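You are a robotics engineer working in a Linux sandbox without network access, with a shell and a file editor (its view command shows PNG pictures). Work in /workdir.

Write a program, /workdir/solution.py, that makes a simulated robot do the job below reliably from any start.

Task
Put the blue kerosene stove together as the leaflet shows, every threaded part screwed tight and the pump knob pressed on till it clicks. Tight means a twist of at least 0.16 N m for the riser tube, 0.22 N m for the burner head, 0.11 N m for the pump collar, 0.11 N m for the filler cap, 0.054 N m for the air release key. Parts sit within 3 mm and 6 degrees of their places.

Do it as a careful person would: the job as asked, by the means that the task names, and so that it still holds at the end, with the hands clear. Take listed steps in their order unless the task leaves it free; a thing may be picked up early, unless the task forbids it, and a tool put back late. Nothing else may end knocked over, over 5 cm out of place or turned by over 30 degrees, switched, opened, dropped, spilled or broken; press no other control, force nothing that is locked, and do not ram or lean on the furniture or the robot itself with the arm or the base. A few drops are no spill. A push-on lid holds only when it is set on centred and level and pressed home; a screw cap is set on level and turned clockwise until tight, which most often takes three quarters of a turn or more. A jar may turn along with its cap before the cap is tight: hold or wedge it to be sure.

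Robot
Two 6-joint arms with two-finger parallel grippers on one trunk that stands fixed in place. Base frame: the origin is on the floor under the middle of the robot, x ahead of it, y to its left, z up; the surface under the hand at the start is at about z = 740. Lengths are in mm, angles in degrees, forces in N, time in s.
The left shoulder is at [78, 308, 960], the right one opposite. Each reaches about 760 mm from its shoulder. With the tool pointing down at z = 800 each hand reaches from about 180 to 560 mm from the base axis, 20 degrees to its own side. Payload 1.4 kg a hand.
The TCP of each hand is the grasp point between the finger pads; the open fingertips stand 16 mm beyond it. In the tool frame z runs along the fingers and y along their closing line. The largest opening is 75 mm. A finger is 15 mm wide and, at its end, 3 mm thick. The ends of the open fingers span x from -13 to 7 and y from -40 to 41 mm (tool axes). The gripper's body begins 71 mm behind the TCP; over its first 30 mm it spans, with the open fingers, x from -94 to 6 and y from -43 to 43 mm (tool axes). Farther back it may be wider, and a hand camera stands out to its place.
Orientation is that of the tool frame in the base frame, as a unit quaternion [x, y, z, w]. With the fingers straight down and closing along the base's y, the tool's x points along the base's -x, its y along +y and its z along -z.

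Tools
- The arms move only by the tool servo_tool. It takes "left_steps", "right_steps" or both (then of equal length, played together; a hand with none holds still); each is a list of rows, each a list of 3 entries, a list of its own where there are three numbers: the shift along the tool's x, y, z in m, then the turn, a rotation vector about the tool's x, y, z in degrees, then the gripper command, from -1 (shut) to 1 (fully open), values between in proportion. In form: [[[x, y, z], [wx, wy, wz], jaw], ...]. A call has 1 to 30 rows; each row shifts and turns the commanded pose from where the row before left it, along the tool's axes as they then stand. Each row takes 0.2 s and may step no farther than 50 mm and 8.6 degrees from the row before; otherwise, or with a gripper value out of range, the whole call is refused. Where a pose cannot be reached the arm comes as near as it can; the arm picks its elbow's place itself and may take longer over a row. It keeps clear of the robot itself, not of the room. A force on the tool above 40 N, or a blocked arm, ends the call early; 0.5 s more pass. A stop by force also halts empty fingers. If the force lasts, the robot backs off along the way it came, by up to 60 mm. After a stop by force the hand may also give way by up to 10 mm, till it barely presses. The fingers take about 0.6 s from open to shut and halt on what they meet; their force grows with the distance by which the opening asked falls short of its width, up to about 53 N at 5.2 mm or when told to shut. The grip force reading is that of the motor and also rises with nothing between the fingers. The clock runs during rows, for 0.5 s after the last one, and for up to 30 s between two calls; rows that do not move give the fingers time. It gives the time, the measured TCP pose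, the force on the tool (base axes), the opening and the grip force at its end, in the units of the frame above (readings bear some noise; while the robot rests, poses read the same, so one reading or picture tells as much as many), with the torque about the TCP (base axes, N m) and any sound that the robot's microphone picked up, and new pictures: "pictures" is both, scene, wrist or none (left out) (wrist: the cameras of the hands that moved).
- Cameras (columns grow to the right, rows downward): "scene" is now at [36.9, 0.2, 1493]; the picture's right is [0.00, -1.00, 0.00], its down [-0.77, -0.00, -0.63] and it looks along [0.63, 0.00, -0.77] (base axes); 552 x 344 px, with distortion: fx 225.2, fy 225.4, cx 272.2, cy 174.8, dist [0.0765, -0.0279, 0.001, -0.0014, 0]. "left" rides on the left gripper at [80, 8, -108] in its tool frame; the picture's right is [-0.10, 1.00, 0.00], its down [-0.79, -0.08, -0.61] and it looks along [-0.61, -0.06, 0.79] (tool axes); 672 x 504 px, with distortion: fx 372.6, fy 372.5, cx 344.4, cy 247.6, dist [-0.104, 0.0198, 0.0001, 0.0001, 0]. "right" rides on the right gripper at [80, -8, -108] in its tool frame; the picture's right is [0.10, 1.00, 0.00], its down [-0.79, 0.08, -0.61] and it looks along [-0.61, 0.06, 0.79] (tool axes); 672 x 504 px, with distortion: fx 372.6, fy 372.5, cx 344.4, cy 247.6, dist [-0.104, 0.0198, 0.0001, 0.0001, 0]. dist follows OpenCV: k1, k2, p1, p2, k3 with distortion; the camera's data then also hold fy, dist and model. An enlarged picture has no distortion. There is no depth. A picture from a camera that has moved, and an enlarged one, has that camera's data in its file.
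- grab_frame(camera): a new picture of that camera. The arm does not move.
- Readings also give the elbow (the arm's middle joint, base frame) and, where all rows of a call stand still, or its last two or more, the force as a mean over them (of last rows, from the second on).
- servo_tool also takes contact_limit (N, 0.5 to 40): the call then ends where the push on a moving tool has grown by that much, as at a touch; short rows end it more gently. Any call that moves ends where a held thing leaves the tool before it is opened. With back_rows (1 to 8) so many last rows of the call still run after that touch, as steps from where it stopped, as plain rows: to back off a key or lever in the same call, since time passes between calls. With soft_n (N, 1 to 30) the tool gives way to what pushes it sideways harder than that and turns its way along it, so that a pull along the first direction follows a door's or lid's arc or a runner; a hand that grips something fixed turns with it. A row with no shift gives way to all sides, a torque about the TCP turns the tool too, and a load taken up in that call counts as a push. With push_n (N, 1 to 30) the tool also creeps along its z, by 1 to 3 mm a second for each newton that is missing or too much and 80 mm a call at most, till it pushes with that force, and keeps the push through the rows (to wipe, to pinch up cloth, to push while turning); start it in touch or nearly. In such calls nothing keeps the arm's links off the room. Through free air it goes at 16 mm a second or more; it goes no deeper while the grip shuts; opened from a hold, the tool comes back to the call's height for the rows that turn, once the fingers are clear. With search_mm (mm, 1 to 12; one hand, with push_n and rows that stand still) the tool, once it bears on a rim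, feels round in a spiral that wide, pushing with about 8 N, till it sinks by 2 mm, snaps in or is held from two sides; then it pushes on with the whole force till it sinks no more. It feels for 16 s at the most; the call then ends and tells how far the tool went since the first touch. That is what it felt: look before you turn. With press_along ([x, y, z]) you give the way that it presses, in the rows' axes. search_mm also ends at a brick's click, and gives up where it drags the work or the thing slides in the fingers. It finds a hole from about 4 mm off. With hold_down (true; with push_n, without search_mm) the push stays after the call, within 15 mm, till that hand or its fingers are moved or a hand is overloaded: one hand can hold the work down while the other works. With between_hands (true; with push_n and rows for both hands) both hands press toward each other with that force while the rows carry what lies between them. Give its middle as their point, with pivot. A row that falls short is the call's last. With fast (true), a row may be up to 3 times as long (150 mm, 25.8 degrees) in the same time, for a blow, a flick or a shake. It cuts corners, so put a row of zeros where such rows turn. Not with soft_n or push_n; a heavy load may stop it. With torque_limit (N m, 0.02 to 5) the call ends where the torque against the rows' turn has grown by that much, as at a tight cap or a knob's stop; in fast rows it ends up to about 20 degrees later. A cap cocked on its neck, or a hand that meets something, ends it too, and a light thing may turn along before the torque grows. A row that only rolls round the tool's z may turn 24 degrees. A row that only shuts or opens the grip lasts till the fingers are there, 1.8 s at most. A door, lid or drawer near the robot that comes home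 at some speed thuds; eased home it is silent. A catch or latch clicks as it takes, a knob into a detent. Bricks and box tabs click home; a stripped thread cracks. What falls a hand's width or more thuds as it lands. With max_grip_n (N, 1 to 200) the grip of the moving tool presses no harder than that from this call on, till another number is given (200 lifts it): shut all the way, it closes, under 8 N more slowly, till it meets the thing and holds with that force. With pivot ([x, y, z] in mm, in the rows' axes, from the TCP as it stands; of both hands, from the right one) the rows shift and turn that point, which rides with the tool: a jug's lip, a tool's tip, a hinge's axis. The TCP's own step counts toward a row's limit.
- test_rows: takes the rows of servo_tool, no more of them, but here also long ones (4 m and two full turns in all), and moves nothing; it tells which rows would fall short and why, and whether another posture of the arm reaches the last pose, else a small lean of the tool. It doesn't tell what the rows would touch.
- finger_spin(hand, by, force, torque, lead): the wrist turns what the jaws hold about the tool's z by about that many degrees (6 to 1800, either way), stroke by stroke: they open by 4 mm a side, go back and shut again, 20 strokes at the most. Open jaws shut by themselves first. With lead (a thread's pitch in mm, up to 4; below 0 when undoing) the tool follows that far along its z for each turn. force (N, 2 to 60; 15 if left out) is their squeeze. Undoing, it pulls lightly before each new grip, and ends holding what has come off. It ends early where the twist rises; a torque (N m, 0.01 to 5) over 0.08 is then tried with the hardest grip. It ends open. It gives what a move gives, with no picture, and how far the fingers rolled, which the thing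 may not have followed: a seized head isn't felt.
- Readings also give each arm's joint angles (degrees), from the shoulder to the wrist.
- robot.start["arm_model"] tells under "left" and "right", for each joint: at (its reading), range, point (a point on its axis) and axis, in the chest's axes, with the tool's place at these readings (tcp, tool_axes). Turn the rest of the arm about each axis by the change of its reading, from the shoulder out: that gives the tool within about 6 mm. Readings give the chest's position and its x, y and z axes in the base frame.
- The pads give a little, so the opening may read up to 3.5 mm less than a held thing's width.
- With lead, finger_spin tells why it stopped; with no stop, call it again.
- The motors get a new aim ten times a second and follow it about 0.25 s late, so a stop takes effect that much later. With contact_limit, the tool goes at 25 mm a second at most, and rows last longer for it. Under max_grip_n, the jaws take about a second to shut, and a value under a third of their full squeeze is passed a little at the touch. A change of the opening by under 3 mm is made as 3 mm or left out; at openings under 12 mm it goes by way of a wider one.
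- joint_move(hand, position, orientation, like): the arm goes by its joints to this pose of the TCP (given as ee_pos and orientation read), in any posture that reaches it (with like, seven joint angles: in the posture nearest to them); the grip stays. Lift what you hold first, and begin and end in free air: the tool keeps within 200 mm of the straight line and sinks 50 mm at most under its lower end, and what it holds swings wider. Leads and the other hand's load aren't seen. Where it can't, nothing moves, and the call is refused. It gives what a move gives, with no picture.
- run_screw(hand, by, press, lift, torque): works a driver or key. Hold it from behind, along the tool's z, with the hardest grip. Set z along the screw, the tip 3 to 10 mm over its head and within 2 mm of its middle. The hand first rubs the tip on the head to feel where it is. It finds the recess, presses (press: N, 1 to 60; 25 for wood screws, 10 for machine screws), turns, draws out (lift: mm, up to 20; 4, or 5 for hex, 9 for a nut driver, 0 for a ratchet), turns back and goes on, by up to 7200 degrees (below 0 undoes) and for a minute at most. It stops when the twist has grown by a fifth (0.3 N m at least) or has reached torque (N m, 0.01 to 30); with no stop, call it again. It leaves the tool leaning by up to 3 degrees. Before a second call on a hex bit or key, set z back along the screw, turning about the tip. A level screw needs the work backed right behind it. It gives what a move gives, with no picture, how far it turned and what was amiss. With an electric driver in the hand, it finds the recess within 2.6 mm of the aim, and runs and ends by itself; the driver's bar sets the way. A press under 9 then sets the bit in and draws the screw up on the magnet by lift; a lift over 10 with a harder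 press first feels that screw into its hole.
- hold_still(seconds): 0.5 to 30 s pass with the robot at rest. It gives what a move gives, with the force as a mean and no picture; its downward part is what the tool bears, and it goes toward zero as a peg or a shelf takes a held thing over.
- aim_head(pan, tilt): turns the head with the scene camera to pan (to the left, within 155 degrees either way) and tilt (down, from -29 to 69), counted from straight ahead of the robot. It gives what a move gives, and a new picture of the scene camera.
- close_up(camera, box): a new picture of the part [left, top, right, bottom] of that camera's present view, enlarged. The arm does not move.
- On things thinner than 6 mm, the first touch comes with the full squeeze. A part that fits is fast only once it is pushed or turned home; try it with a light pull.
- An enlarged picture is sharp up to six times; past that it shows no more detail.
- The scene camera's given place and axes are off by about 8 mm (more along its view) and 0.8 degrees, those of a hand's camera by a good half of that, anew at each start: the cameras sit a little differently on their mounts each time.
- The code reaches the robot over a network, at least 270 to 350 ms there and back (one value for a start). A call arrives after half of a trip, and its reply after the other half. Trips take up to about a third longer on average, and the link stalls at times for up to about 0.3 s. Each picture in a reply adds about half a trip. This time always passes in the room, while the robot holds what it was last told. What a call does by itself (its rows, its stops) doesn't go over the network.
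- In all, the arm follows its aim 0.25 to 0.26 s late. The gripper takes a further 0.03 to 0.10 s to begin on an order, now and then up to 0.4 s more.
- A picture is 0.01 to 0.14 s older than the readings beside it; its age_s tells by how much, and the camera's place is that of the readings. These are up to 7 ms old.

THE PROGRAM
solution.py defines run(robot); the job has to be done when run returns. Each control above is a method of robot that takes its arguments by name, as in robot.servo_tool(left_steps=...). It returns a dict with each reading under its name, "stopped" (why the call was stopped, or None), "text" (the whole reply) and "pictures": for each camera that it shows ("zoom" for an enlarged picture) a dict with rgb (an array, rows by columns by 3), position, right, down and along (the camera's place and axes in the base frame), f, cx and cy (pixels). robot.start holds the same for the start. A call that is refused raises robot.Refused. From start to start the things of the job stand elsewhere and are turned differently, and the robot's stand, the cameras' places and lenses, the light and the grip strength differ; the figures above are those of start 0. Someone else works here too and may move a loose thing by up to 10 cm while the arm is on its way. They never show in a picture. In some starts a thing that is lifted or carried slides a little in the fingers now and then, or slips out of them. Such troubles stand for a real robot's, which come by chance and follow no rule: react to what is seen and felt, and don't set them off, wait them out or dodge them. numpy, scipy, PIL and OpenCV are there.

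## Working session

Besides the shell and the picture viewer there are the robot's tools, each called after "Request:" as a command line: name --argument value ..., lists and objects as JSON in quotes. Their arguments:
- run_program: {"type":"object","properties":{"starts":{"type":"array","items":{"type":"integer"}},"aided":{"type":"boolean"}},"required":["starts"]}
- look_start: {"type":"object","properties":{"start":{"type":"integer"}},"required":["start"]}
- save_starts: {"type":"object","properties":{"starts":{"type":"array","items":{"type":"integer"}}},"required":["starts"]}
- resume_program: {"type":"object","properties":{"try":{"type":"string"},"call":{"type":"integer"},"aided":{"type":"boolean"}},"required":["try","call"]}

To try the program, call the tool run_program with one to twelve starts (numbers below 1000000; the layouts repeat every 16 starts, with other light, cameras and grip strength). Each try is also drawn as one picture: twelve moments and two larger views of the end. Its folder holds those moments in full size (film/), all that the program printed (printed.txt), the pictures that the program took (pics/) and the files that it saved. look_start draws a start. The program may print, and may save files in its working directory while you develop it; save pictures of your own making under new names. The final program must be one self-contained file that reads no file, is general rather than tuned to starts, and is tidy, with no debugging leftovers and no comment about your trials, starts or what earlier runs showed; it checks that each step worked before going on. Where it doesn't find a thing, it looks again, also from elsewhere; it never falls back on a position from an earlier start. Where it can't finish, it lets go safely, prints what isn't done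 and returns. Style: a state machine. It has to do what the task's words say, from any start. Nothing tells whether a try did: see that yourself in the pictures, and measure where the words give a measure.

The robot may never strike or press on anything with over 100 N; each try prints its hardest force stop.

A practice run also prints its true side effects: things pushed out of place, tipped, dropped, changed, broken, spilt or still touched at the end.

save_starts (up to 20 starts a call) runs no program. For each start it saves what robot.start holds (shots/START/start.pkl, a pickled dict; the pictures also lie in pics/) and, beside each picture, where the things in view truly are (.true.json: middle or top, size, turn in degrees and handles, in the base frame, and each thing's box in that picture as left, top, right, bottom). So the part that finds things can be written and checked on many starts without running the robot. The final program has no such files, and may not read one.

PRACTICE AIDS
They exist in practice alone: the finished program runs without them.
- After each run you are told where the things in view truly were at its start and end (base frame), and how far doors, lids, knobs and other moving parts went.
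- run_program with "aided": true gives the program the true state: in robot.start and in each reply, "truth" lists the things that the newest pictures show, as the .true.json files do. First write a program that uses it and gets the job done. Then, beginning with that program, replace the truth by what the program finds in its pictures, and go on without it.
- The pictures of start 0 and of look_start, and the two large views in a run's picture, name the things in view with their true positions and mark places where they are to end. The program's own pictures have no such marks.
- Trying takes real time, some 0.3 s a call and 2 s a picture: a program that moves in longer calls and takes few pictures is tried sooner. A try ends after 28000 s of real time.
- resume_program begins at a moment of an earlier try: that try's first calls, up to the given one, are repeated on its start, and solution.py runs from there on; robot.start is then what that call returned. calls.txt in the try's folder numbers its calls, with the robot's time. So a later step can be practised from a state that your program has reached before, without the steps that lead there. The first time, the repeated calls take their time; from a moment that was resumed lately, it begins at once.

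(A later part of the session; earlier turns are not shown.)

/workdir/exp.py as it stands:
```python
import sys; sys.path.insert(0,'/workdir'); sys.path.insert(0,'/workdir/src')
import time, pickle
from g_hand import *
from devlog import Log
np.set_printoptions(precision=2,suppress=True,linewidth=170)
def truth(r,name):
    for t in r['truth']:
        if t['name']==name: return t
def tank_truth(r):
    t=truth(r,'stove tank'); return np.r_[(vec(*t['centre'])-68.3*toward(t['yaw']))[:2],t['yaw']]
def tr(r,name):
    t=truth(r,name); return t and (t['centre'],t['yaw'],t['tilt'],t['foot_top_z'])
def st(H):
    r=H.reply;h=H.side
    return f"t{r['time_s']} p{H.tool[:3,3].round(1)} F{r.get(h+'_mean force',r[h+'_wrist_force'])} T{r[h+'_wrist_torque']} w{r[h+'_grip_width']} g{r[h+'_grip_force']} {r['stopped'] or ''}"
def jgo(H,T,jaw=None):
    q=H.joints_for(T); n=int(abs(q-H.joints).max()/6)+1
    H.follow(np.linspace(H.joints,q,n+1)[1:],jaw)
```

```bash
cd /workdir; cat src/d_chain.py src/e_arm.py src/f_belief.py src/g_bench.py
```

```text
from c_search import *


# ---------------------------------------------------------------------------
# Kinematics. Joints: swivel, shoulder, elbow, wrist pitch, wrist yaw, roll
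# ---------------------------------------------------------------------------

SHOULDER, UPPER_ARM, FOREARM, WRIST, HAND = vec(20, 0, 0), vec(0, 0, 264), vec(245, 0, 60), 74.0, vec(44, 0, 166.3)
LOWEST, HIGHEST = vec(-140, -80, 24, -84, -84, -114), vec(140, 112, 168, 84, 84, 114)


def link_frames(base, joints):
    """The frames at the six joints and the tool's frame."""
    swivel, shoulder, elbow, pitch, yaw, roll = joints
    frames = [flat_pose(base, swivel)]
    for offset, rotation in ((SHOULDER, turn([0, shoulder, 0])), (UPPER_ARM, turn([0, elbow - 90, 0])),
                             (FOREARM, turn([0, pitch - 90, 0])), (-UP * WRIST, turn([yaw, 0, 0])),
                             (0 * UP, TOOL_DOWN @ turn([0, 0, roll])), (HAND, None)):
        frames.append(frames[-1] @ pose(offset, rotation))
    return frames


def tool_at(base, joints):
    return link_frames(base, joints)[-1]


def joints_for(base, tool, stretch=False):
    """The joints that give this tool pose, or None where it lies beyond the stretched arm."""
    wrist = apply(tool, -HAND) - base
    swivel = heading(wrist)
    axes = turn([0, 0, -swivel]) @ tool[:3, :3] @ TOOL_DOWN
    tilt = math.atan2(axes[0, 2], axes[2, 2])
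    yaw = -math.degrees(math.asin(np.clip(axes[1, 2], -1, 1)))
    roll = -math.degrees(math.atan2(axes[1, 0], axes[1, 1]))
    out, up = math.hypot(*wrist[:2]) + WRIST * math.sin(tilt) - SHOULDER[0], wrist[2] + WRIST * math.cos(tilt)
    upper, fore = norm(UPPER_ARM), norm(FOREARM)
    cosine = (out * out + up * up - upper ** 2 - fore ** 2) / (2 * upper * fore)
    if abs(cosine) > 1 and not stretch:
        return None
    bend = math.acos(np.clip(cosine, -1, 1))
    shoulder = math.degrees(math.atan2(out, up) - math.atan2(fore * math.sin(bend), upper + fore * math.cos(bend)))
    elbow = math.degrees(bend + math.atan2(FOREARM[2], FOREARM[0]))
    return vec(swivel, shoulder, elbow, math.degrees(tilt) + 180 - shoulder - elbow, yaw, roll)


def joint_slack(joints):
    """How many degrees the joints stand inside their working ranges."""
    return -90.0 if joints is None else float(np.minimum(joints - LOWEST, HIGHEST - joints).min())


def joint_twists(base, joints, point):
    """Per joint, the motion of a point on the tool (mm per radian) and the joint's axis."""
    frames = link_frames(base, joints)
    axes = np.array([frame[:3, column] for frame, column in zip(frames, (2, 1, 1, 1, 0, 2))])
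    return np.cross(axes, point - np.array([frame[:3, 3] for frame in frames[:6]])), axes
from d_chain import *

SIDES = {'left': 1, 'right': -1}
STIFFNESS = vec(80, 80, 80, 10, 10, 10) * 1000 * math.pi / 180
USUAL_FRICTION = vec(0.4, 1.5, 1.3, 1.1, 1.05, 0.8)
TREMBLE = vec(0.5, 1.7, -1.3, 1.1, 1.0, 0.8)
TRAILING = vec(0, 0, 0, 0.4, 0.4, 0.4)


def read_pose(reply, side):
    return pose(reply[side + '_ee_pos'], Rotation.from_quat(reply[side + '_orientation']).as_matrix())


class Drive:
    """Moves the joints of one arm along given paths, leading each joint by the friction that it has shown."""

    def __init__(self, robot, side):
        self.robot, self.side, self.sign = robot, side, SIDES[side]
        model = robot.start['arm_model'][side]
        self.base = vec(*model['point'][0][:2], model['point'][1][2]) + robot.start['chest position']
        self.joints = None
        self.play = np.zeros(6)
        self.read(robot.start)
        self.halt()
        self.sag, self.friction = vec(0, 0, -0.5, 0.3, 0, 0), USUAL_FRICTION.copy()
        self.jaw = 75.0

    def read(self, reply):
        self.reply = reply
        angles = np.array(reply[self.side + '_joint angles'])[[0, 1, 3, 4, 5, 6]] - vec(0, 0, 0, 0, 90, 0)
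        angles *= vec(-self.sign, 1, 1, 1, self.sign, -self.sign)
        tool = tool_at(self.base, angles)
        shifts, axes = joint_twists(self.base, angles, tool[:3, 3])
        slopes = np.vstack([np.radians(shifts.T) * 0.5, axes.T * 0.8, np.eye(6)])
        gap = twist_between(tool, read_pose(reply, self.side)) * vec(0.5, 0.5, 0.5, 0.8, 0.8, 0.8)
        joints = angles + np.linalg.lstsq(slopes, np.r_[gap, np.zeros(6)], rcond=None)[0]
        if self.joints is not None:
            self.play = np.clip(self.play + (joints - self.joints) / 0.15, -1, 1)
        self.joints = joints
        self.width = reply[self.side + '_grip_width']

    def load_for(self, joints, force, torque=(0, 0, 0)):
        """By how much the motors must lead for the tool to give this force (N) and torque (N m)."""
        shifts, axes = joint_twists(self.base, joints, tool_at(self.base, joints)[:3, 3])
        return (shifts @ force + axes @ torque * 1000) / STIFFNESS

    def force_for(self, shift):
        """The force that would move the free tool by shift."""
        shifts, _ = joint_twists(self.base, self.joints, tool_at(self.base, self.joints)[:3, 3])
        return np.linalg.solve(np.radians(shifts.T / STIFFNESS) @ shifts, shift)

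    def orders(self, path):
        """Motor orders that take the joints along path; each joint is led by its friction, the way it has to go."""
        orders, at, before = [], self.joints, self.joints
        for index, joints in enumerate(path):
            moving = abs(joints - at) > 0.04
            self.way = np.where(moving, np.sign(joints - at), self.way)
            pace = (joints - before) * TRAILING * (index < len(path) - 1)
            orders.append(joints + self.sag + self.way * self.friction + pace)
            at, before = np.where(moving, joints, at), joints
        return orders

    def rows(self, orders, jaw=None, counts=None, fast=False):
        rows = []
        self.jaw = self.jaw if jaw is None else jaw
        orders = np.clip(orders, LOWEST - 3.5, HIGHEST + 3.5)
        for order, count in zip(orders, self.row_counts(orders, fast) if counts is None else counts):
            for part in np.linspace(self.order, order, count + 1)[1:]:
                aim = tool_at(self.base, part)
                step = twist_between(np.eye(4), inverse(self.aim) @ aim)
                rows.append([(step[:3] / 1000).tolist(), step[3:].tolist(), float(np.clip(self.jaw / 37.5 - 1, -1, 1))])
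                self.aim = aim
            self.order = order
        return rows

    def row_counts(self, orders, fast=False):
        aims = [self.aim] + [tool_at(self.base, order) for order in orders]
        steps = [twist_between(*pair) / (3 if fast else 1) for pair in zip(aims, aims[1:])]
        return [int(max(norm(step[:3]) / 45, norm(step[3:]) / 8)) + 1 for step in steps]

    def send(self, rows, **options):
        play_rows({self: rows}, **options)

    def jump(self, joints):
        """Go to joints by the robot's own planning, which also sets the commanded pose anew."""
        tool = tool_at(self.base, joints)
        self.read(self.robot.joint_move(hand=self.side, position=tool[:3, 3].tolist(),
                                        orientation=Rotation.from_matrix(tool[:3, :3]).as_quat().tolist()))
        self.order, self.aim = joints, tool

    def halt(self):
        self.order, self.aim, self.way = self.joints, tool_at(self.base, self.joints), np.zeros(6)

    def follow(self, path, jaw=None, fast=False, before=()):
        """Go along a path through free air, and learn from where the joints come to rest."""
        start = self.joints
        orders = self.orders(path)
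        self.send(list(before) + self.rows(orders + orders[-1:], jaw, fast=fast), fast=fast)
        if not self.reply['stopped']:
            miss = np.clip(path[-1] - self.joints, -1.5, 1.5) * (abs(self.joints - start) > 0.5)
            self.sag += 0.4 * miss
            self.friction = np.clip(self.friction + 0.3 * miss * self.way, 0.4 * USUAL_FRICTION, 1.6 * USUAL_FRICTION)

    def creep(self, joints):
        """Make up for the little by which the joints have missed."""
        miss, lead = joints - self.joints, self.order - self.joints - self.sag
        onward = np.sign(miss) * lead > 0.6 * self.friction
        order = np.where(onward, self.order + miss, joints + self.sag + 0.9 * np.sign(miss) * self.friction)
        order = np.where(abs(miss) > 0.1, order, self.order)
        self.way = np.where(abs(miss) > 0.1, np.sign(miss), self.way)
        self.send(self.rows([order, order]))

    def settle(self, joints):
        """Come to rest at joints with a fading tremble, which takes the joints through their friction."""
        swings = np.linspace(3.5, 1, 10) * (-1) ** np.arange(10) * np.r_[0.5, np.ones(8), 0.5]
        orders = [joints + self.sag + swing * TREMBLE for swing in np.r_[swings, 0]]
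        self.send(self.rows(orders, fast=True), fast=True)
        self.way = np.zeros(6)
        self.sag += 0.7 * np.clip(joints - self.joints, -1, 1)


def play_rows(rows_of, **options):
    """Play the rows of one arm or of both together; a stop ends them."""
    robot, count = next(iter(rows_of)).robot, max(len(rows) for rows in rows_of.values())
    for first in range(0, count, 30):
        reply = robot.servo_tool(**{arm.side + '_steps': rows[first:first + 30] for arm, rows in rows_of.items()},
                                 **options)
        cut_short = reply['stopped'] or next((key for key in reply if 'out of reach' in key), None)
        for arm in rows_of:
            arm.read(reply)
            if cut_short:
                arm.halt()
        if cut_short:
            print('stopped:', cut_short, reply.get(cut_short))
            break
from e_arm import *


# ---------------------------------------------------------------------------
# What is known of the arms' and cameras' errors and of the tank's place
# ---------------------------------------------------------------------------

UNMODELLED = np.diag(vec(0.45, 0.45, 0.45, 0.14, 0.14, 0.14) ** 2)


class Belief:
    """Least-squares estimate of all unknowns from the sightings so far."""

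    def __init__(self):
        self.values, self.priors, self.spreads = np.zeros(0), np.zeros(0), np.zeros(0)
        self.covariance = np.zeros((0, 0))
        self.sightings = []

    def add(self, priors, spreads):
        """New unknowns; returns their indices."""
        index = np.arange(len(priors)) + len(self.values)
        self.values, self.priors = np.r_[self.values, priors], np.r_[self.priors, priors]
        self.spreads = np.r_[self.spreads, spreads]
        self.covariance = block_diag(self.covariance, np.diag(np.square(spreads)))
        return index

    def slopes(self, predict, index):
        here = predict(self.values)
        steps = np.eye(len(self.values))[index] * 1e-3
        return np.array([twist_between(here, predict(self.values + step)) for step in steps]).T / 1e-3

    def doubt(self, predict, index):
        slopes = self.slopes(predict, index)
        return slopes @ self.covariance[np.ix_(index, index)] @ slopes.T + UNMODELLED

    def observe(self, predict, index, seen, information):
        """Take in that the pose predict(values) was seen at seen."""
        weight = np.linalg.inv(np.linalg.inv(information + 1e-6 * np.eye(6)) + UNMODELLED)
        self.sightings.append([predict, index, seen, weight, self.slopes(predict, index)])
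        for _ in range(3):
            normal = np.diag(self.spreads ** -2.0)
            pull = normal @ (self.priors - self.values)
            for predict, index, seen, weight, slopes in self.sightings:
                miss = twist_between(predict(self.values), seen)
                trust = slopes.T @ weight / (1 + miss @ weight @ miss / 40)
                normal[np.ix_(index, index)] += trust @ slopes
                pull[index] += trust @ miss
            self.covariance = np.linalg.inv(normal)
            self.values = self.values + self.covariance @ pull
            for sighting in self.sightings[-8:]:
                sighting[4] = self.slopes(*sighting[:2])
from f_belief import *


# ---------------------------------------------------------------------------
# The things on the table
# ---------------------------------------------------------------------------

LOOSE_KINDS = (HEAD, CUP, RISER, FILLER_CAP, COLLAR, KEY, INNER_CAP, OUTER_CAP, KNOB, RING)
HEAD_AIMS = ((0, 56), (-25, 50), (25, 50), (0, 66), (0, 42))
TILES = [vec(x, y, TABLE + 20) for y in (-290, 340) for x in (380, 650)]


class Trouble(Exception):
    """A step did not work out."""


def zoomed(robot, camera, lens, at, magnify):
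    half = vec(lens.width, lens.height) / magnify / 2
    middle = np.clip(lens.project(at), half, vec(lens.width, lens.height) - half)
    box = [int(round(edge)) for edge in np.r_[middle - half, middle + half]]
    return View(robot.close_up(camera=camera, box=box)['pictures']['zoom'])


class Tank(Thing):
    """The tank's place (x, y, yaw) is among the unknowns of the belief."""

    def __init__(self, belief, frame):
        self.kind, self.carrier, self.belief = TANK, None, belief
        self.loosen(15, 4, frame)

    def loosen(self, shift, turning, frame=None):
        frame = self.frame if frame is None else frame
        self.unknowns = self.belief.add([*frame[:2, 3], yaw_of(frame)], [shift, shift, turning])

    @property
    def frame(self):
        return standing(self.belief.values[self.unknowns])


def standing(place):
    return flat_pose((place[0], place[1], TABLE), place[2])


class Bench:
    """The things on the table, as far as they are known."""

    def __init__(self, robot):
        self.robot, self.belief = robot, Belief()
        self.tank = self.rack = None
        self.parts, self.legs = {}, []
        self.scene_error = np.zeros(3)

    @property
    def things(self):
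        return [thing for thing in (self.tank, self.rack, *self.legs, *self.parts.values()) if thing]

    @property
    def loose(self):
        return [thing for kind, thing in self.parts.items() if kind in LOOSE_KINDS and thing.carrier is None]

    def posts(self, without=()):
        return np.vstack([np.zeros((0, 4))] + [thing.posts for thing in self.things if thing not in without])

    def bodies(self, without=()):
        return [(thing.kind.shapes, thing.frame) for thing in self.things if thing not in without]

    def overview(self, aim):
        view = View(self.robot.aim_head(pan=aim[0], tilt=aim[1])['pictures']['scene'])
        view.frame = shifted(view.told, -self.scene_error)
        DEV.view(view, self)  # dev
        return view

    def tile(self, wide, middle, across=720):
        magnify = wide.width * norm(middle - wide.eye) / (wide.focal[0] * across)
        view = zoomed(self.robot, 'scene', wide, middle, min(magnify, 6))
        view.frame = shifted(view.told, -self.scene_error)
        DEV.view(view, self)  # dev
        return view

    def find_tank(self, wide):
        matches = Search(wide, []).candidates(TANK)
        if matches and matches[0][0] > 0.3:
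            frame = matches[0][1]
            view = self.tile(wide, apply(frame, TANK.middle), 520)
            fit = fit_body([view], TANK.shapes, frame, [10, 10, 0.1, 0.01, 0.01, 4], 18, TABLE)
            return standing([*fit.frame[:2, 3], yaw_of(fit.frame)]) if fit.support > 0.45 else None

    def find_rack(self, views, near=None):
        """Look for the rack with what stands in it."""
        contents = [thing for thing in self.legs if thing.carrier is self.rack]
        kind = loaded_rack([leg.local for leg in contents] if self.rack else RACK_LEGS)
        hidden = self.bodies([self.rack, *contents, self.parts.get(PLUNGER), *self.loose])
        matches = [match for view in views for match in Search(view, view.gripper + hidden).candidates(kind, near, 220)]
        quality, frame = max(matches, key=lambda match: match[0], default=(0, None))
        if quality > GOOD_MATCH and self.rack:
            self.rack.set(frame)
        elif quality > GOOD_MATCH:
            self.rack = Thing(RACK, frame)
            self.legs = [Thing(LEG, local, self.rack) for local in RACK_LEGS]
            self.parts[PLUNGER] = Thing(PLUNGER, RACK_PLUNGER, self.rack)
        return quality > GOOD_MATCH

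    def survey(self, aim):
        """Look over the whole table with the head's camera; returns the kinds of loose parts that it shows."""
        wide = self.overview(aim)
        if not self.tank:
            frame = self.find_tank(wide)
            if frame is None:
                return []
            self.tank = Tank(self.belief, frame)
        views = [self.tile(wide, middle) for middle in TILES]
        self.find_rack(views, self.rack and self.rack.place)
        searches = [Search(view, self.bodies(self.loose)) for view in views]
        offers = []
        for kind in LOOSE_KINDS:
            if kind not in self.parts or self.parts[kind].carrier is None:
                matches = [match for search in searches for match in search.candidates(kind)]
                offers.append((kind, distinct(matches)))
        chosen = share_out(offers, wide.eye)[1]
        for kind, frame in chosen.items():
            self.parts.setdefault(kind, Thing(kind, frame)).set(frame)
        return list(chosen)

    def realign(self, before):
        """Carry the head camera's findings along with the tank, which it had seen at before."""
        error = before[:3, 3] - self.tank.place
        self.scene_error += error
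        for thing in (self.rack, *self.loose):
            thing.set(shifted(thing.frame, -error))

    def refresh(self, view, wanted=None):
        """Bring the places of the loose parts in a hand's view up to date; returns those that it shows."""
        search = Search(view, view.gripper + self.bodies(self.loose))
        offers = []
        for thing in self.loose:
            kind, shows = thing.kind, search.shows(thing) and norm(thing.place - view.eye) < 480
            if shows or thing is wanted:
                matches = [search.closest(kind, thing.place, 22, yaw_of(thing.frame))] if shows else []
                if not shows or matches[0][0] < 0.75:
                    matches += [(quality - 0.05, frame) for quality, frame in search.candidates(kind, thing.place)]
                offers.append((kind, distinct(matches)))
        unseen = [(apply(thing.frame, thing.kind.middle), thing.kind.radius)
                  for thing in self.loose if thing.kind not in dict(offers)]
        chosen = share_out(offers, view.eye, unseen)[1]
        DEV.say('refresh', [(k.name[-6:], round(float(m[0][0]), 2) if m else 0, round(norm(chosen[k][:3, 3] - self.parts[k].place)) if k in chosen else None) for k, m in offers])  # dev
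        for kind, frame in chosen.items():
            self.parts[kind].set(frame)
        return [self.parts[kind] for kind in chosen]

    def sight(self, thing, views, shift=4.0, turning=5.0):
        """Fit a thing that stands on the table in views from one place, and learn from it about the arm."""
        view, frozen, middle = views[0], views[0].frame, pose(thing.kind.middle)
        contents = [leg for leg in self.legs if leg.carrier is thing is self.rack]
        shapes = loaded_rack([leg.local for leg in contents]).shapes if contents else thing.kind.shapes
        unknowns = thing.unknowns if thing is self.tank else self.belief.add(
            [*thing.place[:2], yaw_of(thing.frame)], [50, 50, 20 if thing.kind.period else 0.01])

        def predict(values):
            return frozen @ inverse(view.place(values)) @ standing(values[unknowns]) @ middle
        index = np.r_[view.unknowns, unknowns]
        guess = predict(self.belief.values)
        if thing is self.tank:
            doubt = self.belief.doubt(predict, index)
            reach = 2.5 * math.sqrt(np.trace(doubt[:3, :3]))
        else:
            doubt = self.belief.doubt(predict, view.unknowns)
            doubt += np.diag(vec(shift, shift, 0, 0, 0, turning * bool(thing.kind.period)) ** 2)
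            reach = 1.5 * shift
        others = view.gripper + self.bodies([thing, *contents])
        fit = fit_body(views, shapes, guess @ inverse(middle), 4 * doubt, reach, TABLE, others, guess[:3, 3])
        DEV.say('sight', thing.kind.name, round(reach, 1), twist_between(guess, fit.frame @ middle), round(fit.support, 2), fit.count)  # dev
        if fit.support > 0.55:
            self.belief.observe(predict, index, fit.frame @ middle, fit.information)
            if thing is not self.tank:
                thing.set(standing(self.belief.values[unknowns]))
            return fit

    def sight_tank(self, views):
        """Fit the tank, searching the first view for it if it is not where it was."""
        fit = self.sight(self.tank, views)
        if not fit:
            matches = Search(views[0], views[0].gripper).candidates(TANK, self.tank.place, 300)
            if matches and matches[0][0] > 0.45:
                self.tank.loosen(10, 4, matches[0][1])
                fit = self.sight(self.tank, views)
        return fit
```

```bash
cd /workdir; cat src/h_hand.py; cat exp2.py
```

```text
from g_bench import *


# ---------------------------------------------------------------------------
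# An arm with its gripper and camera
# ---------------------------------------------------------------------------

ARM_ERRORS = {'offsets': ([0] * 6, [1, 1, 1, 2.5, 2.5, 2.5]),
              'backlash': ([0.19, 0.02, 0.02, 0.1, 0.15, 0.08], [0.05] * 6),
              'droop': ([0] * 6, [0.01, 0.5, 0.5, 0.5, 0.5, 0.5]),
              'tool': ([0] * 6, [4, 4, 4, 1.5, 1.5, 1.5]),
              'base': ([0] * 6, [4, 4, 3, 0.4, 0.4, 0.7])}
CLEAR_SIGHT = unit(vec(-0.3, -0.02, 1))
OPEN = 75.0


class Hand(Drive):
    """Poses here are where the tool truly is, as far as the belief tells."""

    def __init__(self, robot, side, bench):
        self.bench, self.belief = bench, bench.belief
        super().__init__(robot, side)
        self.unknowns = self.belief.add(*(np.ravel(column) for column in zip(*ARM_ERRORS.values())))
        self.lens = View(robot.start['pictures'][side])
        self.mount = inverse(read_pose(robot.start, side)) @ self.lens.told
        self.fingers = np.eye(4)
        self.parking = joints_for(self.base, pose((250, self.sign * 470, 985), tool_axes(self.sign * 40, 10)))

    @property
    def held(self):
        return next((thing for thing in self.bench.things if thing.carrier is self), None)

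    def model(self, joints, play):
        """The pose of the camera's bracket at this posture, as a function of the unknowns."""
        middle = apply(tool_at(self.base, joints), vec(-44, 0, -100))
        levers = joint_twists(self.base, joints, middle)[0][:, 2] / 300

        def bracket(values):
            offsets, backlash, droop, slant, footing = values[self.unknowns].reshape(5, 6)
            frame = tool_at(self.base, joints + offsets - backlash * play + droop * levers)
            return nudged(frame @ nudged(np.eye(4), slant), footing, self.base)
        return bracket

    def tool_for(self, joints, play=0):
        return self.model(joints, play)(self.belief.values) @ self.fingers

    @property
    def frame(self):
        return self.tool_for(self.joints, self.play)

    def joints_for(self, tool, play=0):
        """The joint readings at which the tool truly has this pose, or comes nearest to it."""
        joints = joints_for(self.base, tool, stretch=True)
        for _ in range(3):
            wanted = tool_at(self.base, joints) @ inverse(self.tool_for(joints, play)) @ tool
            joints = joints_for(self.base, wanted, stretch=True)
        return joints

    def reaches(self, tool, slack=0.0):
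        return (joint_slack(joints_for(self.base, tool, stretch=True)) > -12
                and joint_slack(self.joints_for(tool)) > slack)

    def outline(self, width, kind=None, grip=None):
        """Points (x, y, z, radius) of the gripper and of what it holds, in the tool's frame."""
        points = hull_points(round(width))
        points = np.c_[points, np.zeros(len(points))]
        if kind:
            points = np.vstack([points, np.c_[apply(grip, kind.posts[:, :3]), kind.posts[:, 3]]])
        return points

    def gap(self, tool, outline, posts):
        """The least distance to the posts and the table; fingertips and held parts may come down to the table."""
        points = np.c_[apply(tool, outline[:, :3]), outline[:, 3]]
        allowance = np.where((outline[:, 2] > -20) | (outline[:, 3] > 0), 15, 0)
        return min(gap_between(points, posts), (points[:, 2] + allowance).min() - TABLE)

    def line(self, goal, step=20.0, turning=6.0, start=None):
        start = self.frame if start is None else start
        twist = twist_between(start, goal)
        count = int(max(norm(twist[:3]) / step, norm(twist[3:]) / turning)) + 1
        return [self.joints_for(nudged(start, twist * part)) for part in np.arange(1, count + 1) / count]

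    def raised(self, joints, height):
        """Joints with the tool lifted to height, tipped outward as far as the reach makes that necessary."""
        tool = tool_at(self.base, joints)
        tool[2, 3] = max(height, tool[2, 3])
        for tip in range(0, 50, 4):
            lifted = joints_for(self.base, nudged(tool, np.r_[0, 0, 0, tip * toward(joints[0] - 90)]))
            if joint_slack(lifted) > -1:
                return lifted
        return joints - vec(0, 12, 0, 0, 0, 0)

    def route(self, start, end, width):
        """A path of joints that keeps clear of the things on the table."""
        held = self.held
        outline = self.outline(self.width, held.kind, held.local) if held else self.outline(width)
        posts = self.bench.posts([held])
        ends = [self.tool_for(joints) for joints in (start, end)]
        gaps = [self.gap(tool, outline, posts) for tool in ends]
        best, widest = None, -1e9
        for lift in (None, 0, 30, 60, 100, 150, 210):
            stops = [start, end]
            if lift is not None:
                height = max(tool[2, 3] for tool in ends) + lift
                stops[1:1] = [self.raised(joints, height) for joints in stops]
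            path = [joints for pair in zip(stops, stops[1:]) for joints in self.between(*pair)]
            least = 1e9
            for joints in path:
                tool = self.tool_for(joints)
                wanted = min([28] + [gap + 0.25 * norm(tool[:3, 3] - near[:3, 3]) for gap, near in zip(gaps, ends)])
                least = min(least, self.gap(tool, outline, posts) - wanted + 1)
            if least > widest:
                best, widest = path, least
            if least >= 0:
                break
        DEV.say('tight route', round(widest)) if widest < 0 else None  # dev
        return best

    def between(self, start, end):
        """Joints on the way from start to end, a row apart."""
        tools = [tool_at(self.base, joints) for joints in np.linspace(start, end, 5)]
        steps = [twist_between(*pair) for pair in zip(tools, tools[1:])]
        count = 4 * max(max(norm(step[:3]) / 48, norm(step[3:]) / 13) for step in steps)
        return list(np.linspace(start, end, int(count + 0.97) + 1)[1:])

    def travel(self, goal, jaw=None):
        """Go to a pose, or to joints, through free air."""
        end = self.joints_for(goal) if goal.ndim == 2 else goal
        path = self.route(self.joints, end, max(self.jaw, jaw or 0))
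        self.follow(path + [end], jaw, fast=True)

    def go(self, goal, jaw=None, step=20.0):
        self.follow(self.line(goal, step), jaw)

    def park(self):
        if abs(self.joints - self.parking).max() > 8:
            self.travel(self.parking)

    def set_jaw(self, jaw, rows=3):
        self.send(self.rows([self.order] * rows, jaw))

    def seeing(self, point, distance, pitch, roll, lean=0.0):
        """A tool pose from which point shows clear of the fingers."""
        axes = tool_axes(heading(point - self.base), pitch) @ turn([lean, 0, 0]) @ turn([0, 0, roll])
        return pose(point - axes @ (self.mount[:3, 3] + distance * CLEAR_SIGHT), axes)

    def visit(self, point, distance, roll=0.0, lean=0.0, pitch=0):
        """Go where the camera shows point, as upright as the reach allows; False if there is no such place."""
        outline, posts = self.outline(OPEN), self.bench.posts()
        for pitch in range(pitch, 56, 5):
            tool = self.seeing(point, distance, pitch, roll, lean)
            if self.reaches(tool, 2) and self.gap(tool, outline, posts) > 35:
                self.travel(tool, OPEN)
                return True
        return False

    def look(self, at=None, magnify=1.0):
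        bracket = self.model(self.joints, self.play)
        self.lens.frame = bracket(self.belief.values) @ self.mount
        if at is None:
            view = View(self.robot.grab_frame(camera=self.side)['pictures'][self.side])
        else:
            view = zoomed(self.robot, self.side, self.lens, at, magnify)
        view.place, view.unknowns = lambda values: bracket(values) @ self.mount, self.unknowns
        view.frame, view.tool = self.lens.frame, self.frame
        view.gripper = [(gripper_shapes(self.width), view.tool)]
        DEV.view(view, self.bench, self)  # dev
        return view

    def find_fingers(self, view):
        """Measure where the fingers stand before the camera."""
        others = [(gripper_shapes(self.width)[4:], view.tool)] + self.bench.bodies()
        fit = fit_body([view], finger_shapes(self.width), view.tool, [5, 5, 5, 0.01, 0.01, 0.01], 12, TABLE, others)
        DEV.say(self.side, 'fingers', (inverse(view.tool) @ fit.frame)[:3, 3], round(fit.support, 2))  # dev
        if fit.support > 0.6:
            self.fingers = self.fingers @ inverse(view.tool) @ fit.frame
            view.gripper = [(gripper_shapes(self.width), fit.frame)]
        return fit.support > 0.6
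from exp import *
import os, builtins
KINDS={k.name:k for k in (RISER,CUP,HEAD,INNER_CAP,OUTER_CAP,RING,FILLER_CAP,KEY,PLUNGER,COLLAR,KNOB)}
def start_no(): return int(os.getcwd().split('start')[-1])
def from_truth(t):
    n=t['name']; P=vec(*t['centre'][:2],t['foot_top_z'][0])
    if n=='stove leg': return Thing(LEG,flat_pose(P+13.5*toward(t['yaw']),t['yaw']))
    if n=='stove leg rack': return Thing(RACK,flat_pose(P-12.4*toward(t['yaw']+90),t['yaw']))
    if n in KINDS: return Thing(KINDS[n],flat_pose(P,t['yaw']))
def setup(robot):
    W=Bench(); L=Hand(robot,'left',W); R=Hand(robot,'right',W)
    W.things=[t for t in map(from_truth,robot.start['truth']) if t]
    W.tank=Tank(W,tank_truth(robot.start)); W.things.append(W.tank)
    return W,L,R
def home(H): return pose([260,H.sign*400,990],tool_axes(H.sign*25))
def survey(H,poses):
    W=H.bench; P=apply(W.tank.frame,[70,0,40])
    for d,p,r,l in poses:
        T=H.seeing(P,d,p,r,l)
        if not H.reaches(T) or H.gap(T,H.outline(75),W.posts())<25: print('skip',d,p,r); continue
        H.travel(T,75); f=W.tank.sight([H.look()]); print(H.side,d,p,r,round(f.reach,1),f.miss,round(f.support,2))
def get(W,kind,i=0): return [t for t in W.things if t.kind is kind][i]
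def drag(W,L,R,goal,lh,rh,lift,flats):
    T=W.tank.frame; G={}
    for H,(P,pitch) in ((L,lh),(R,rh)):
        P=apply(T,P); ax=tool_axes(heading(P-H.base)+(0 if H is L else -8),pitch); G[H]=pose(P-ax[:,2]*8,ax)
        if H is L and flats: ax=tool_axes(heading(T[:3,0])+120,pitch); G[H]=pose(P-ax[:,2]*8,ax)
        pre=shifted(G[H],-ax[:,2]*45); print('grasp',H.reaches(G[H]),H.gap(G[H],H.outline(45),W.posts()))
        H.travel(pre,45); f=W.tank.sight([H.look()]); print(f.miss,f.support)
        G[H]=W.tank.frame@inverse(T)@G[H]; H.go(G[H],step=12); print(twist_between(H.tool,G[H]))
    play_rows({H:H.rows([H.order]*3,0) for H in G}); print(st(L));print(st(R))
    T=W.tank.frame; rel={H:inverse(T)@H.tool for H in G}; F={L:vec(0,0,1),R:vec(0,0,4)}
    tw=twist_between(T,goal); s=0; n=norm(tw[:3])
    for i in range(16):
        err={H:(shifted(nudged(T,tw*s),UP*lift)@rel[H])[:3,3]-H.tool[:3,3] for H in G}
        for H in G:
            F[H]=F[H]+0.7*H.force_for(err[H]); F[H][:2]*=min(1,10/(norm(F[H][:2])+1e-9)); F[H][2]=np.clip(F[H][2],-2,14)
        s1=min(1,s+np.clip(60-2*max(norm(e) for e in err.values()),0,min(48,12+12*i))/n)
        O={}
        for H in G:
            path=[H.joints_for(shifted(nudged(T,tw*u),UP*lift)@rel[H]) for u in np.linspace(s,s1,5)[1:]]
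            O[H]=[q+H.sag+H.load_for(q,F[H]) for q in path]
        c=np.maximum(*[H.row_counts(O[H]) for H in G])
        play_rows({H:H.rows(O[H],None,c) for H in G})
        print(i,round(s1,2),F[L].round(1),err[L].round(0),F[R].round(1),err[R].round(0),L.width,R.width,tr(L.reply,'stove tank'))
        if s==1: break
        s=s1
    O={H:list(np.linspace(H.order,H.joints_for(shifted(H.tool,-UP*lift))+H.sag,5)[1:]) for H in G}
    c=np.maximum(*[H.row_counts(O[H]) for H in G]); play_rows({H:H.rows(O[H],None,c) for H in G}); print(tr(L.reply,'stove tank'))
    play_rows({H:H.rows([H.joints+H.sag]*3,50) for H in G})
    W.tank.loosen(10,4,[*goal[:2,3],heading(goal[:3,0])])
    for H in G: H.go(shifted(H.tool,UP*60))
    print(tr(L.reply,'stove tank'))
def pick(H,th,rolls=(0,),jaw=None,local=None,pitches=(0,10,20,30,40)):
    W=H.bench; k=th.kind; jaw=jaw or min(75,k.width+24)
    def grasp(pitch,roll):
        P=apply(th.frame,[0,0,k.pinch] if local is None else local); yaw=heading(P-H.base)-roll
        if k.period:
            per=min(k.period,180); o=heading(th.frame[:3,0])+(90 if k is RISER or k is RING else 0); yaw=o+per*round((yaw-o)/per)
        ax=turn(toward(heading(P-H.base)-90)*pitch)@tool_axes(yaw) if not k.period and k is not PLUNGER else tool_axes(yaw,pitch)
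        return pose(P-ax[:,2]*8,ax)
    back=max(45,k.height-k.pinch+28)
    for pitch,roll in((p,r) for p in pitches for r in rolls):
        G=grasp(pitch,roll); pre=shifted(G,-G[:3,2]*back)
        if H.reaches(G) and H.reaches(pre) and H.gap(G,H.outline(jaw),W.posts([th]))>3: break
    else: print('no grasp'); return
    H.travel(pre,jaw); v=H.look(apply(th.frame,[0,0,k.pinch] if local is None else local),1.6)
    f=fit_body([v],k.shapes,th.frame,[8,8,1.5,.5,.5,5 if k.period else .01],12,TABLE,lambda v,fr:v.gripper+W.bodies([th]))
    print('pick',k.name,pitch,roll,twist_between(th.frame,f.frame),round(f.support,2)); th.frame=f.frame
    G=grasp(pitch,roll); H.follow(H.line(shifted(G,-G[:3,2]*(back-12)),6)+H.line(G,12,start=shifted(G,-G[:3,2]*(back-12)))); print(' at',twist_between(H.tool,G))
    H.grasp(0); H.held=th; H.grip=inverse(H.tool)@th.frame
    H.grip[1,3]-=apply(H.grip,[0,0,k.pinch] if local is None else local)[1]; print(st(H),tr(H.reply,k.name))
def in_hand(H,mag=2.2):
    th=H.held;k=th.kind; v=H.look(apply(th.frame,k.middle),mag); c=H.tool[:3,3]
    Rr=block_diag(H.tool[:3,:3],H.tool[:3,:3]); D=Rr@np.diag(vec(2,1,2.5,1,2,2 if k.period else .01)**2)@Rr.T
    f=fit_body([v],k.shapes,th.frame,D,4,TABLE,lambda v,fr:v.gripper,c); g=inverse(H.tool)@f.frame
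    print('in hand',twist_between(H.grip,g),round(f.support,2),g[:3,3]); H.grip=g; th.frame=f.frame; return v
def show_under(H,O):
    "hold the part up for the other hand's camera"
    P=vec(330,0,1010); k=H.held.kind
    ax=turn([0,0,-H.sign*55])@turn([0,-55,0])@TOOL_DOWN; T=pose(P-ax@H.grip[:3,3],ax); print('show',H.reaches(T))
    H.travel(T)
    for yaw,pitch in((50,60),(10,70)):
        a=tool_axes(H.sign*yaw,pitch); T=pose(H.held.place-a@(O.mount[:3,3]+230*unit(vec(-.35,0,1))),a); print(O.reaches(T),T[:3,3])
        if O.reaches(T): O.travel(T,75); O.look(apply(H.held.frame,k.middle),4 if k.height<70 else 2)
def aim_for(H,seat,yaw,gap):
    "tool pose that puts the part gap above seat (a frame), with the part turned to yaw"
    return flat_pose(seat[:3,3]+UP*gap,yaw)@inverse(H.grip)
def yaw_for(H,seat,roll):
    return heading(seat[:3,3]-H.base)-roll-(heading(inverse(H.grip)[:3,1])-90)
def hover(H,seat_local,roll,gap,mag=2.2,yaw=None):
    W=H.bench; seat=W.tank.frame@seat_local; yaw=yaw_for(H,seat,roll) if yaw is None else yaw
    T=aim_for(H,seat,yaw,gap); print('hover',H.reaches(T)); H.travel(T)
    return measure(H,seat_local,mag),yaw
def measure(H,seat_local,mag=2.2):
    W=H.bench; v=in_hand(H,mag); w=H.look(); cam=inverse(H.tool)@w.frame; f=W.tank.sight([w,v])
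    seat=H.tool@cam@inverse(w.frame)@f.frame@seat_local; H.held.frame=H.tool@H.grip
    print('tank',f.miss,round(f.support,2),'foot-seat',H.held.place-seat[:3,3],round(lean_of(H.held.frame),1)); return seat
def off(H,seat): return (H.tool@H.grip)[:3,3]-seat[:3,3]
def rest(H,T,n=3,tol=.6):
    for i in range(n):
        H.settle(H.joints_for(T)); e=twist_between(H.tool,T); print(' settle',e)
        if norm(e[:2])<tol: break
def lower(H,seat,yaw,g0,g1,force,shake=0,step=2.0):
    n=max(int(abs(g0-g1)/step),2); path=[H.joints_for(aim_for(H,seat,yaw,g),H.play*[1,0,0,0,1,1]) for g in np.linspace(g0,g1,n+1)[1:]]
    O=H.orders(path); ld=H.load_for(path[-1],-UP*force); O+=[O[-1]+ld/2,O[-1]+ld]
    if shake:
        mid=O[-1].copy(); mid[[0,3,4]]-=(H.way*H.friction)[[0,3,4]]
        O+=[mid+vec(0,0,0,math.cos(a),math.sin(a),0)*(1.1+shake) for a in np.arange(12)*np.pi/3]+[mid]
    H.send(H.rows(O)); print(' lower',g1,force,shake,off(H,seat),round(lean_of(H.held.frame),1),st(H),tr(H.reply,H.held.kind.name),H.reply['text'].partition('sound')[2][:60])
def twist(H,axis,angle,force=2,step=15,z=None):
    T=H.tool.copy() if z is None else z; n=int(abs(angle)/step+.99)
    path=[H.joints_for(nudged(T,vec(0,0,0,0,0,-a),axis)) for a in np.linspace(0,angle,n+1)[1:]]
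    O=[o+H.load_for(q,-UP*force) for o,q in zip(H.orders(path),path)]; H.send(H.rows(O+O[-1:],fast=True),fast=True)
    return path[-1]-H.joints
def screw(H,seat,limit,strokes=5,step=50):
    th=H.held;k=th.kind; ax=seat[:3,3]
    for s in range(strokes):
        T=aim_for(H,seat,heading(th.frame[:3,0]),off(H,seat)[2]); gone=0
        while gone<180:
            a=min(step,180-gone); T=aim_for(H,seat,heading((T@H.grip)[:3,0]),off(H,seat)[2]); e=twist(H,ax,a,z=T); T=nudged(T,vec(0,0,0,0,0,-a),ax); gone+=a
            print('  tw',s,gone,e,off(H,seat),H.reply[H.side+'_wrist_torque'][2],H.width,tr(H.reply,k.name),H.reply.get('sound',''))
            if e[5]>limit: return True
        H.send(H.rows([H.joints+H.sag]*3,min(75,k.width+24))); H.held=None
        T=nudged(T,vec(0,0,0,0,0,0),ax); twist(H,ax,-180,0,20,T); H.grasp(0); H.held=th; th.frame=H.tool@H.grip; print(' regrip',st(H),tr(H.reply,k.name))
def release(H,up=40):
    k=H.held.kind; H.send(H.rows([H.joints+H.sag]*3,min(75,k.width+20))); H.held=None; H.go(shifted(H.tool,UP*up)); print('released',tr(H.reply,k.name))
```

```bash
cd /workdir; cat exp.py devlog.py mock.py dv2.py; cat /tmp/show.py
```

```text
import sys; sys.path.insert(0,'/workdir'); sys.path.insert(0,'/workdir/src')
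import time, pickle
from g_hand import *
from devlog import Log
np.set_printoptions(precision=2,suppress=True,linewidth=170)
def truth(r,name):
    for t in r['truth']:
        if t['name']==name: return t
def tank_truth(r):
    t=truth(r,'stove tank'); return np.r_[(vec(*t['centre'])-68.3*toward(t['yaw']))[:2],t['yaw']]
def tr(r,name):
    t=truth(r,name); return t and (t['centre'],t['yaw'],t['tilt'],t['foot_top_z'])
def st(H):
    r=H.reply;h=H.side
    return f"t{r['time_s']} p{H.tool[:3,3].round(1)} F{r.get(h+'_mean force',r[h+'_wrist_force'])} T{r[h+'_wrist_torque']} w{r[h+'_grip_width']} g{r[h+'_grip_force']} {r['stopped'] or ''}"
def jgo(H,T,jaw=None):
    q=H.joints_for(T); n=int(abs(q-H.joints).max()/6)+1
    H.follow(np.linspace(H.joints,q,n+1)[1:],jaw)
import pickle, os, cv2, time
class Log:
    """wraps robot; appends (name,args,reply without rgb) to log.pkl; own copies of the pictures in p/"""
    def __init__(s,robot):
        s._r=robot; s.start=robot.start; s.Refused=robot.Refused; s._f=open('log.pkl','ab'); s._n=0; s.calls=0
        os.makedirs('p',exist_ok=True); s._rec('start',{},robot.start)
    def _rec(s,name,k,r):
        d={a:b for a,b in r.items() if a!='pictures'}; d['pictures']={}
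        for c,p in (r.get('pictures') or {}).items():
            s._n+=1; p['n']=s._n
            p['file']=os.path.abspath(f'p/{s._n:03d}_{k.get("camera",c)[0]}{"z" if c=="zoom" else ""}.png')
            cv2.imwrite(p['file'],p['rgb'][:,:,::-1],[cv2.IMWRITE_PNG_COMPRESSION,1])
            d['pictures'][c]={a:b for a,b in p.items() if a!='rgb'}
        d['call']=s.calls
        pickle.dump((name,k,d),s._f); s._f.flush()
    def note(s,tag,**k):
        pickle.dump(('note:'+tag,k,{'call':s.calls}),s._f); s._f.flush()
    def __getattr__(s,name):
        f=getattr(s._r,name)
        def g(**k):
            s.calls+=1
            t=time.time(); r=f(**k); r['real']=time.time()-t; s._rec(name,k,r); return r
        return g
def rundir(run):
    import glob
    return glob.glob(f'/workdir/runs/{int(run):03d}_*')[0]
def load(run):
    import glob, json
    d=rundir(run); out=[]
    with open(d+'/log.pkl','rb') as f:
        while True:
            try: e=pickle.load(f)
            except EOFError: break
            for c,p in e[2].get('pictures',{}).items():
                if 'file' not in p:
                    for j in glob.glob(f'{d}/pics/*_{c}.json'):
                        m=json.load(open(j))
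                        if m['position']==list(p['position']) and m['cx']==p['cx'] and m['cy']==p['cy']: p['file']=j[:-4]+'png'
            out.append(e)
    return out
def rgb(p):
    if 'rgb' not in p: p['rgb']=cv2.imread(p['file'])[:,:,::-1].copy()
    return p
"kinematic stand-in for the robot, to catch slips of the pen before a real run"
import sys,os,pickle,json,glob,runpy; sys.path.insert(0,'/workdir/src')
from e_arm import *
class Refused(Exception): pass
class Mock:
    Refused=Refused
    def __init__(s,n):
        s.start=pickle.load(open(f'/workdir/shots/{n%16}/start.pkl','rb')); s.t=0; s.pics=0
        s.start['truth']=json.load(open(glob.glob(f'/workdir/shots/{n%16}/pics/*scene.true.json')[0]))['things']
        s.r={k:v for k,v in s.start.items() if k!='pictures'}; s.T={h:read_pose(s.start,h) for h in SIDES}
    def servo_tool(s,fast=False,**k):
        n=0
        for h,sg in SIDES.items():
            for sh,w,j in k.get(h+'_steps',[]):
                m=3 if fast else 1
                if norm(sh)>.05*m or norm(w)>8.6*m or abs(j)>1: raise Refused(str((sh,w,j)))
                s.T[h]=s.T[h]@pose(np.array(sh)*1000,turn(w)); s.r[h+'_grip_width']=max(37.5*(j+1),20); n=len(k[h+'_steps'])
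            q=joints_for(vec(59.9,300*sg-.1,960.1),s.T[h])*[-sg,1,1,1,sg,-sg]+[0,0,0,0,90,0]
            s.r[h+'_joint angles']=list(np.insert(q,2,0)); s.r[h+'_ee_pos']=list(s.T[h][:3,3]); s.r[h+'_orientation']=list(Rotation.from_matrix(s.T[h][:3,:3]).as_quat())
        s.t+=.85+.2*n; s.r['time_s']=round(s.t,1); s.r['stopped']=None; s.r['text']=''; return dict(s.r)
    def joint_move(s,hand,position,orientation):
        s.T[hand]=pose(position,Rotation.from_quat(orientation).as_matrix()); return s.servo_tool()
    def aim_head(s,pan,tilt): return dict(s.r,pictures={'scene':dict(s.start['pictures']['scene'])})
    def grab_frame(s,camera): s.t+=.5; s.pics+=1; return {'pictures':{camera:dict(s.start['pictures'][camera],rgb=s.start['pictures'][camera]['rgb']*0+100)}}
    def close_up(s,camera,box): return {'pictures':{'zoom':s.grab_frame(camera)['pictures'][camera]}}
for n in map(int,sys.argv[1:]):
    d=f'/tmp/mock_start{n}'; os.system(f'rm -rf {d}'); os.makedirs(d); os.chdir(d); m=Mock(n); import time; t=time.process_time()
    runpy.run_path('/workdir/solution.py')['run'](m); sys.stdout=sys.__stdout__; print(n,'sim',round(m.t),'pics',m.pics,'cpu',round(time.process_time()-t))
from dv import *
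from g_hand import *
import pickle,glob
KINDS={k.name:k for k in globals().values() if isinstance(k,Kind)}
def loadd(d):
    out=[]
    with open(glob.glob(f'/workdir/runs/{d}')[0]+'/log.pkl','rb') as f:
        while True:
            try: out.append(pickle.load(f))
            except EOFError: return out
def noted(d):
    "views with the notes that follow them, by picture number"
    out={}; last=None; state=None
    for n,k,r in loadd(d):
        if 'truth' in r: state=r
        for c,p in r.get('pictures',{}).items(): last=p
        if n=='note:view':
            v=View(rgb(last)); v.frame=k['frame']; v.note=k; v.state=state; v.n=last['n']
            v.gripper=[(gripper_shapes(k['width']),k['tool'])] if k.get('tool') is not None else []
            v.things=[Thing(KINDS[a],b) for a,b in k['things']]; out[last['n']]=v
    return out
def overlay(v,things=None,s=1.0,crop=None,grip=True):
    things=v.things if things is None else things
    Es=[Edges(v,t.kind.shapes,t.frame,v.gripper+[(o.kind.shapes,o.frame) for o in things if o is not t],TABLE,4) for t in things]
    if grip and v.gripper: Es.append(Edges(v,finger_shapes(v.note['width']),v.note['tool'],[(o.kind.shapes,o.frame) for o in things],TABLE,4))
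    return draw(v,Es,s,crop=crop)
import sys,pickle
sys.path.insert(0,'/workdir')
d=sys.argv[1]; a,b=int(sys.argv[2]),int(sys.argv[3]); side=sys.argv[4]
with open(f'/workdir/runs/{d}/log.pkl','rb') as f:
    while True:
        try: n,k,r=pickle.load(f)
        except EOFError: break
        if a<=r['call']<=b and not n.startswith('note'):
            rows=k.get(side+'_steps')
            print(r['call'],n,len(rows) if rows else '',{x:y for x,y in k.items() if 'steps' not in x},r.get('time_s'),r.get(side+'_ee_pos'),r.get(side+'_joint angles'),r.get('stopped'),[p['file'][-12:] for p in r.get('pictures',{}).values()])
            if len(sys.argv)>5: print('   ',r['text'][:int(sys.argv[5])])
```

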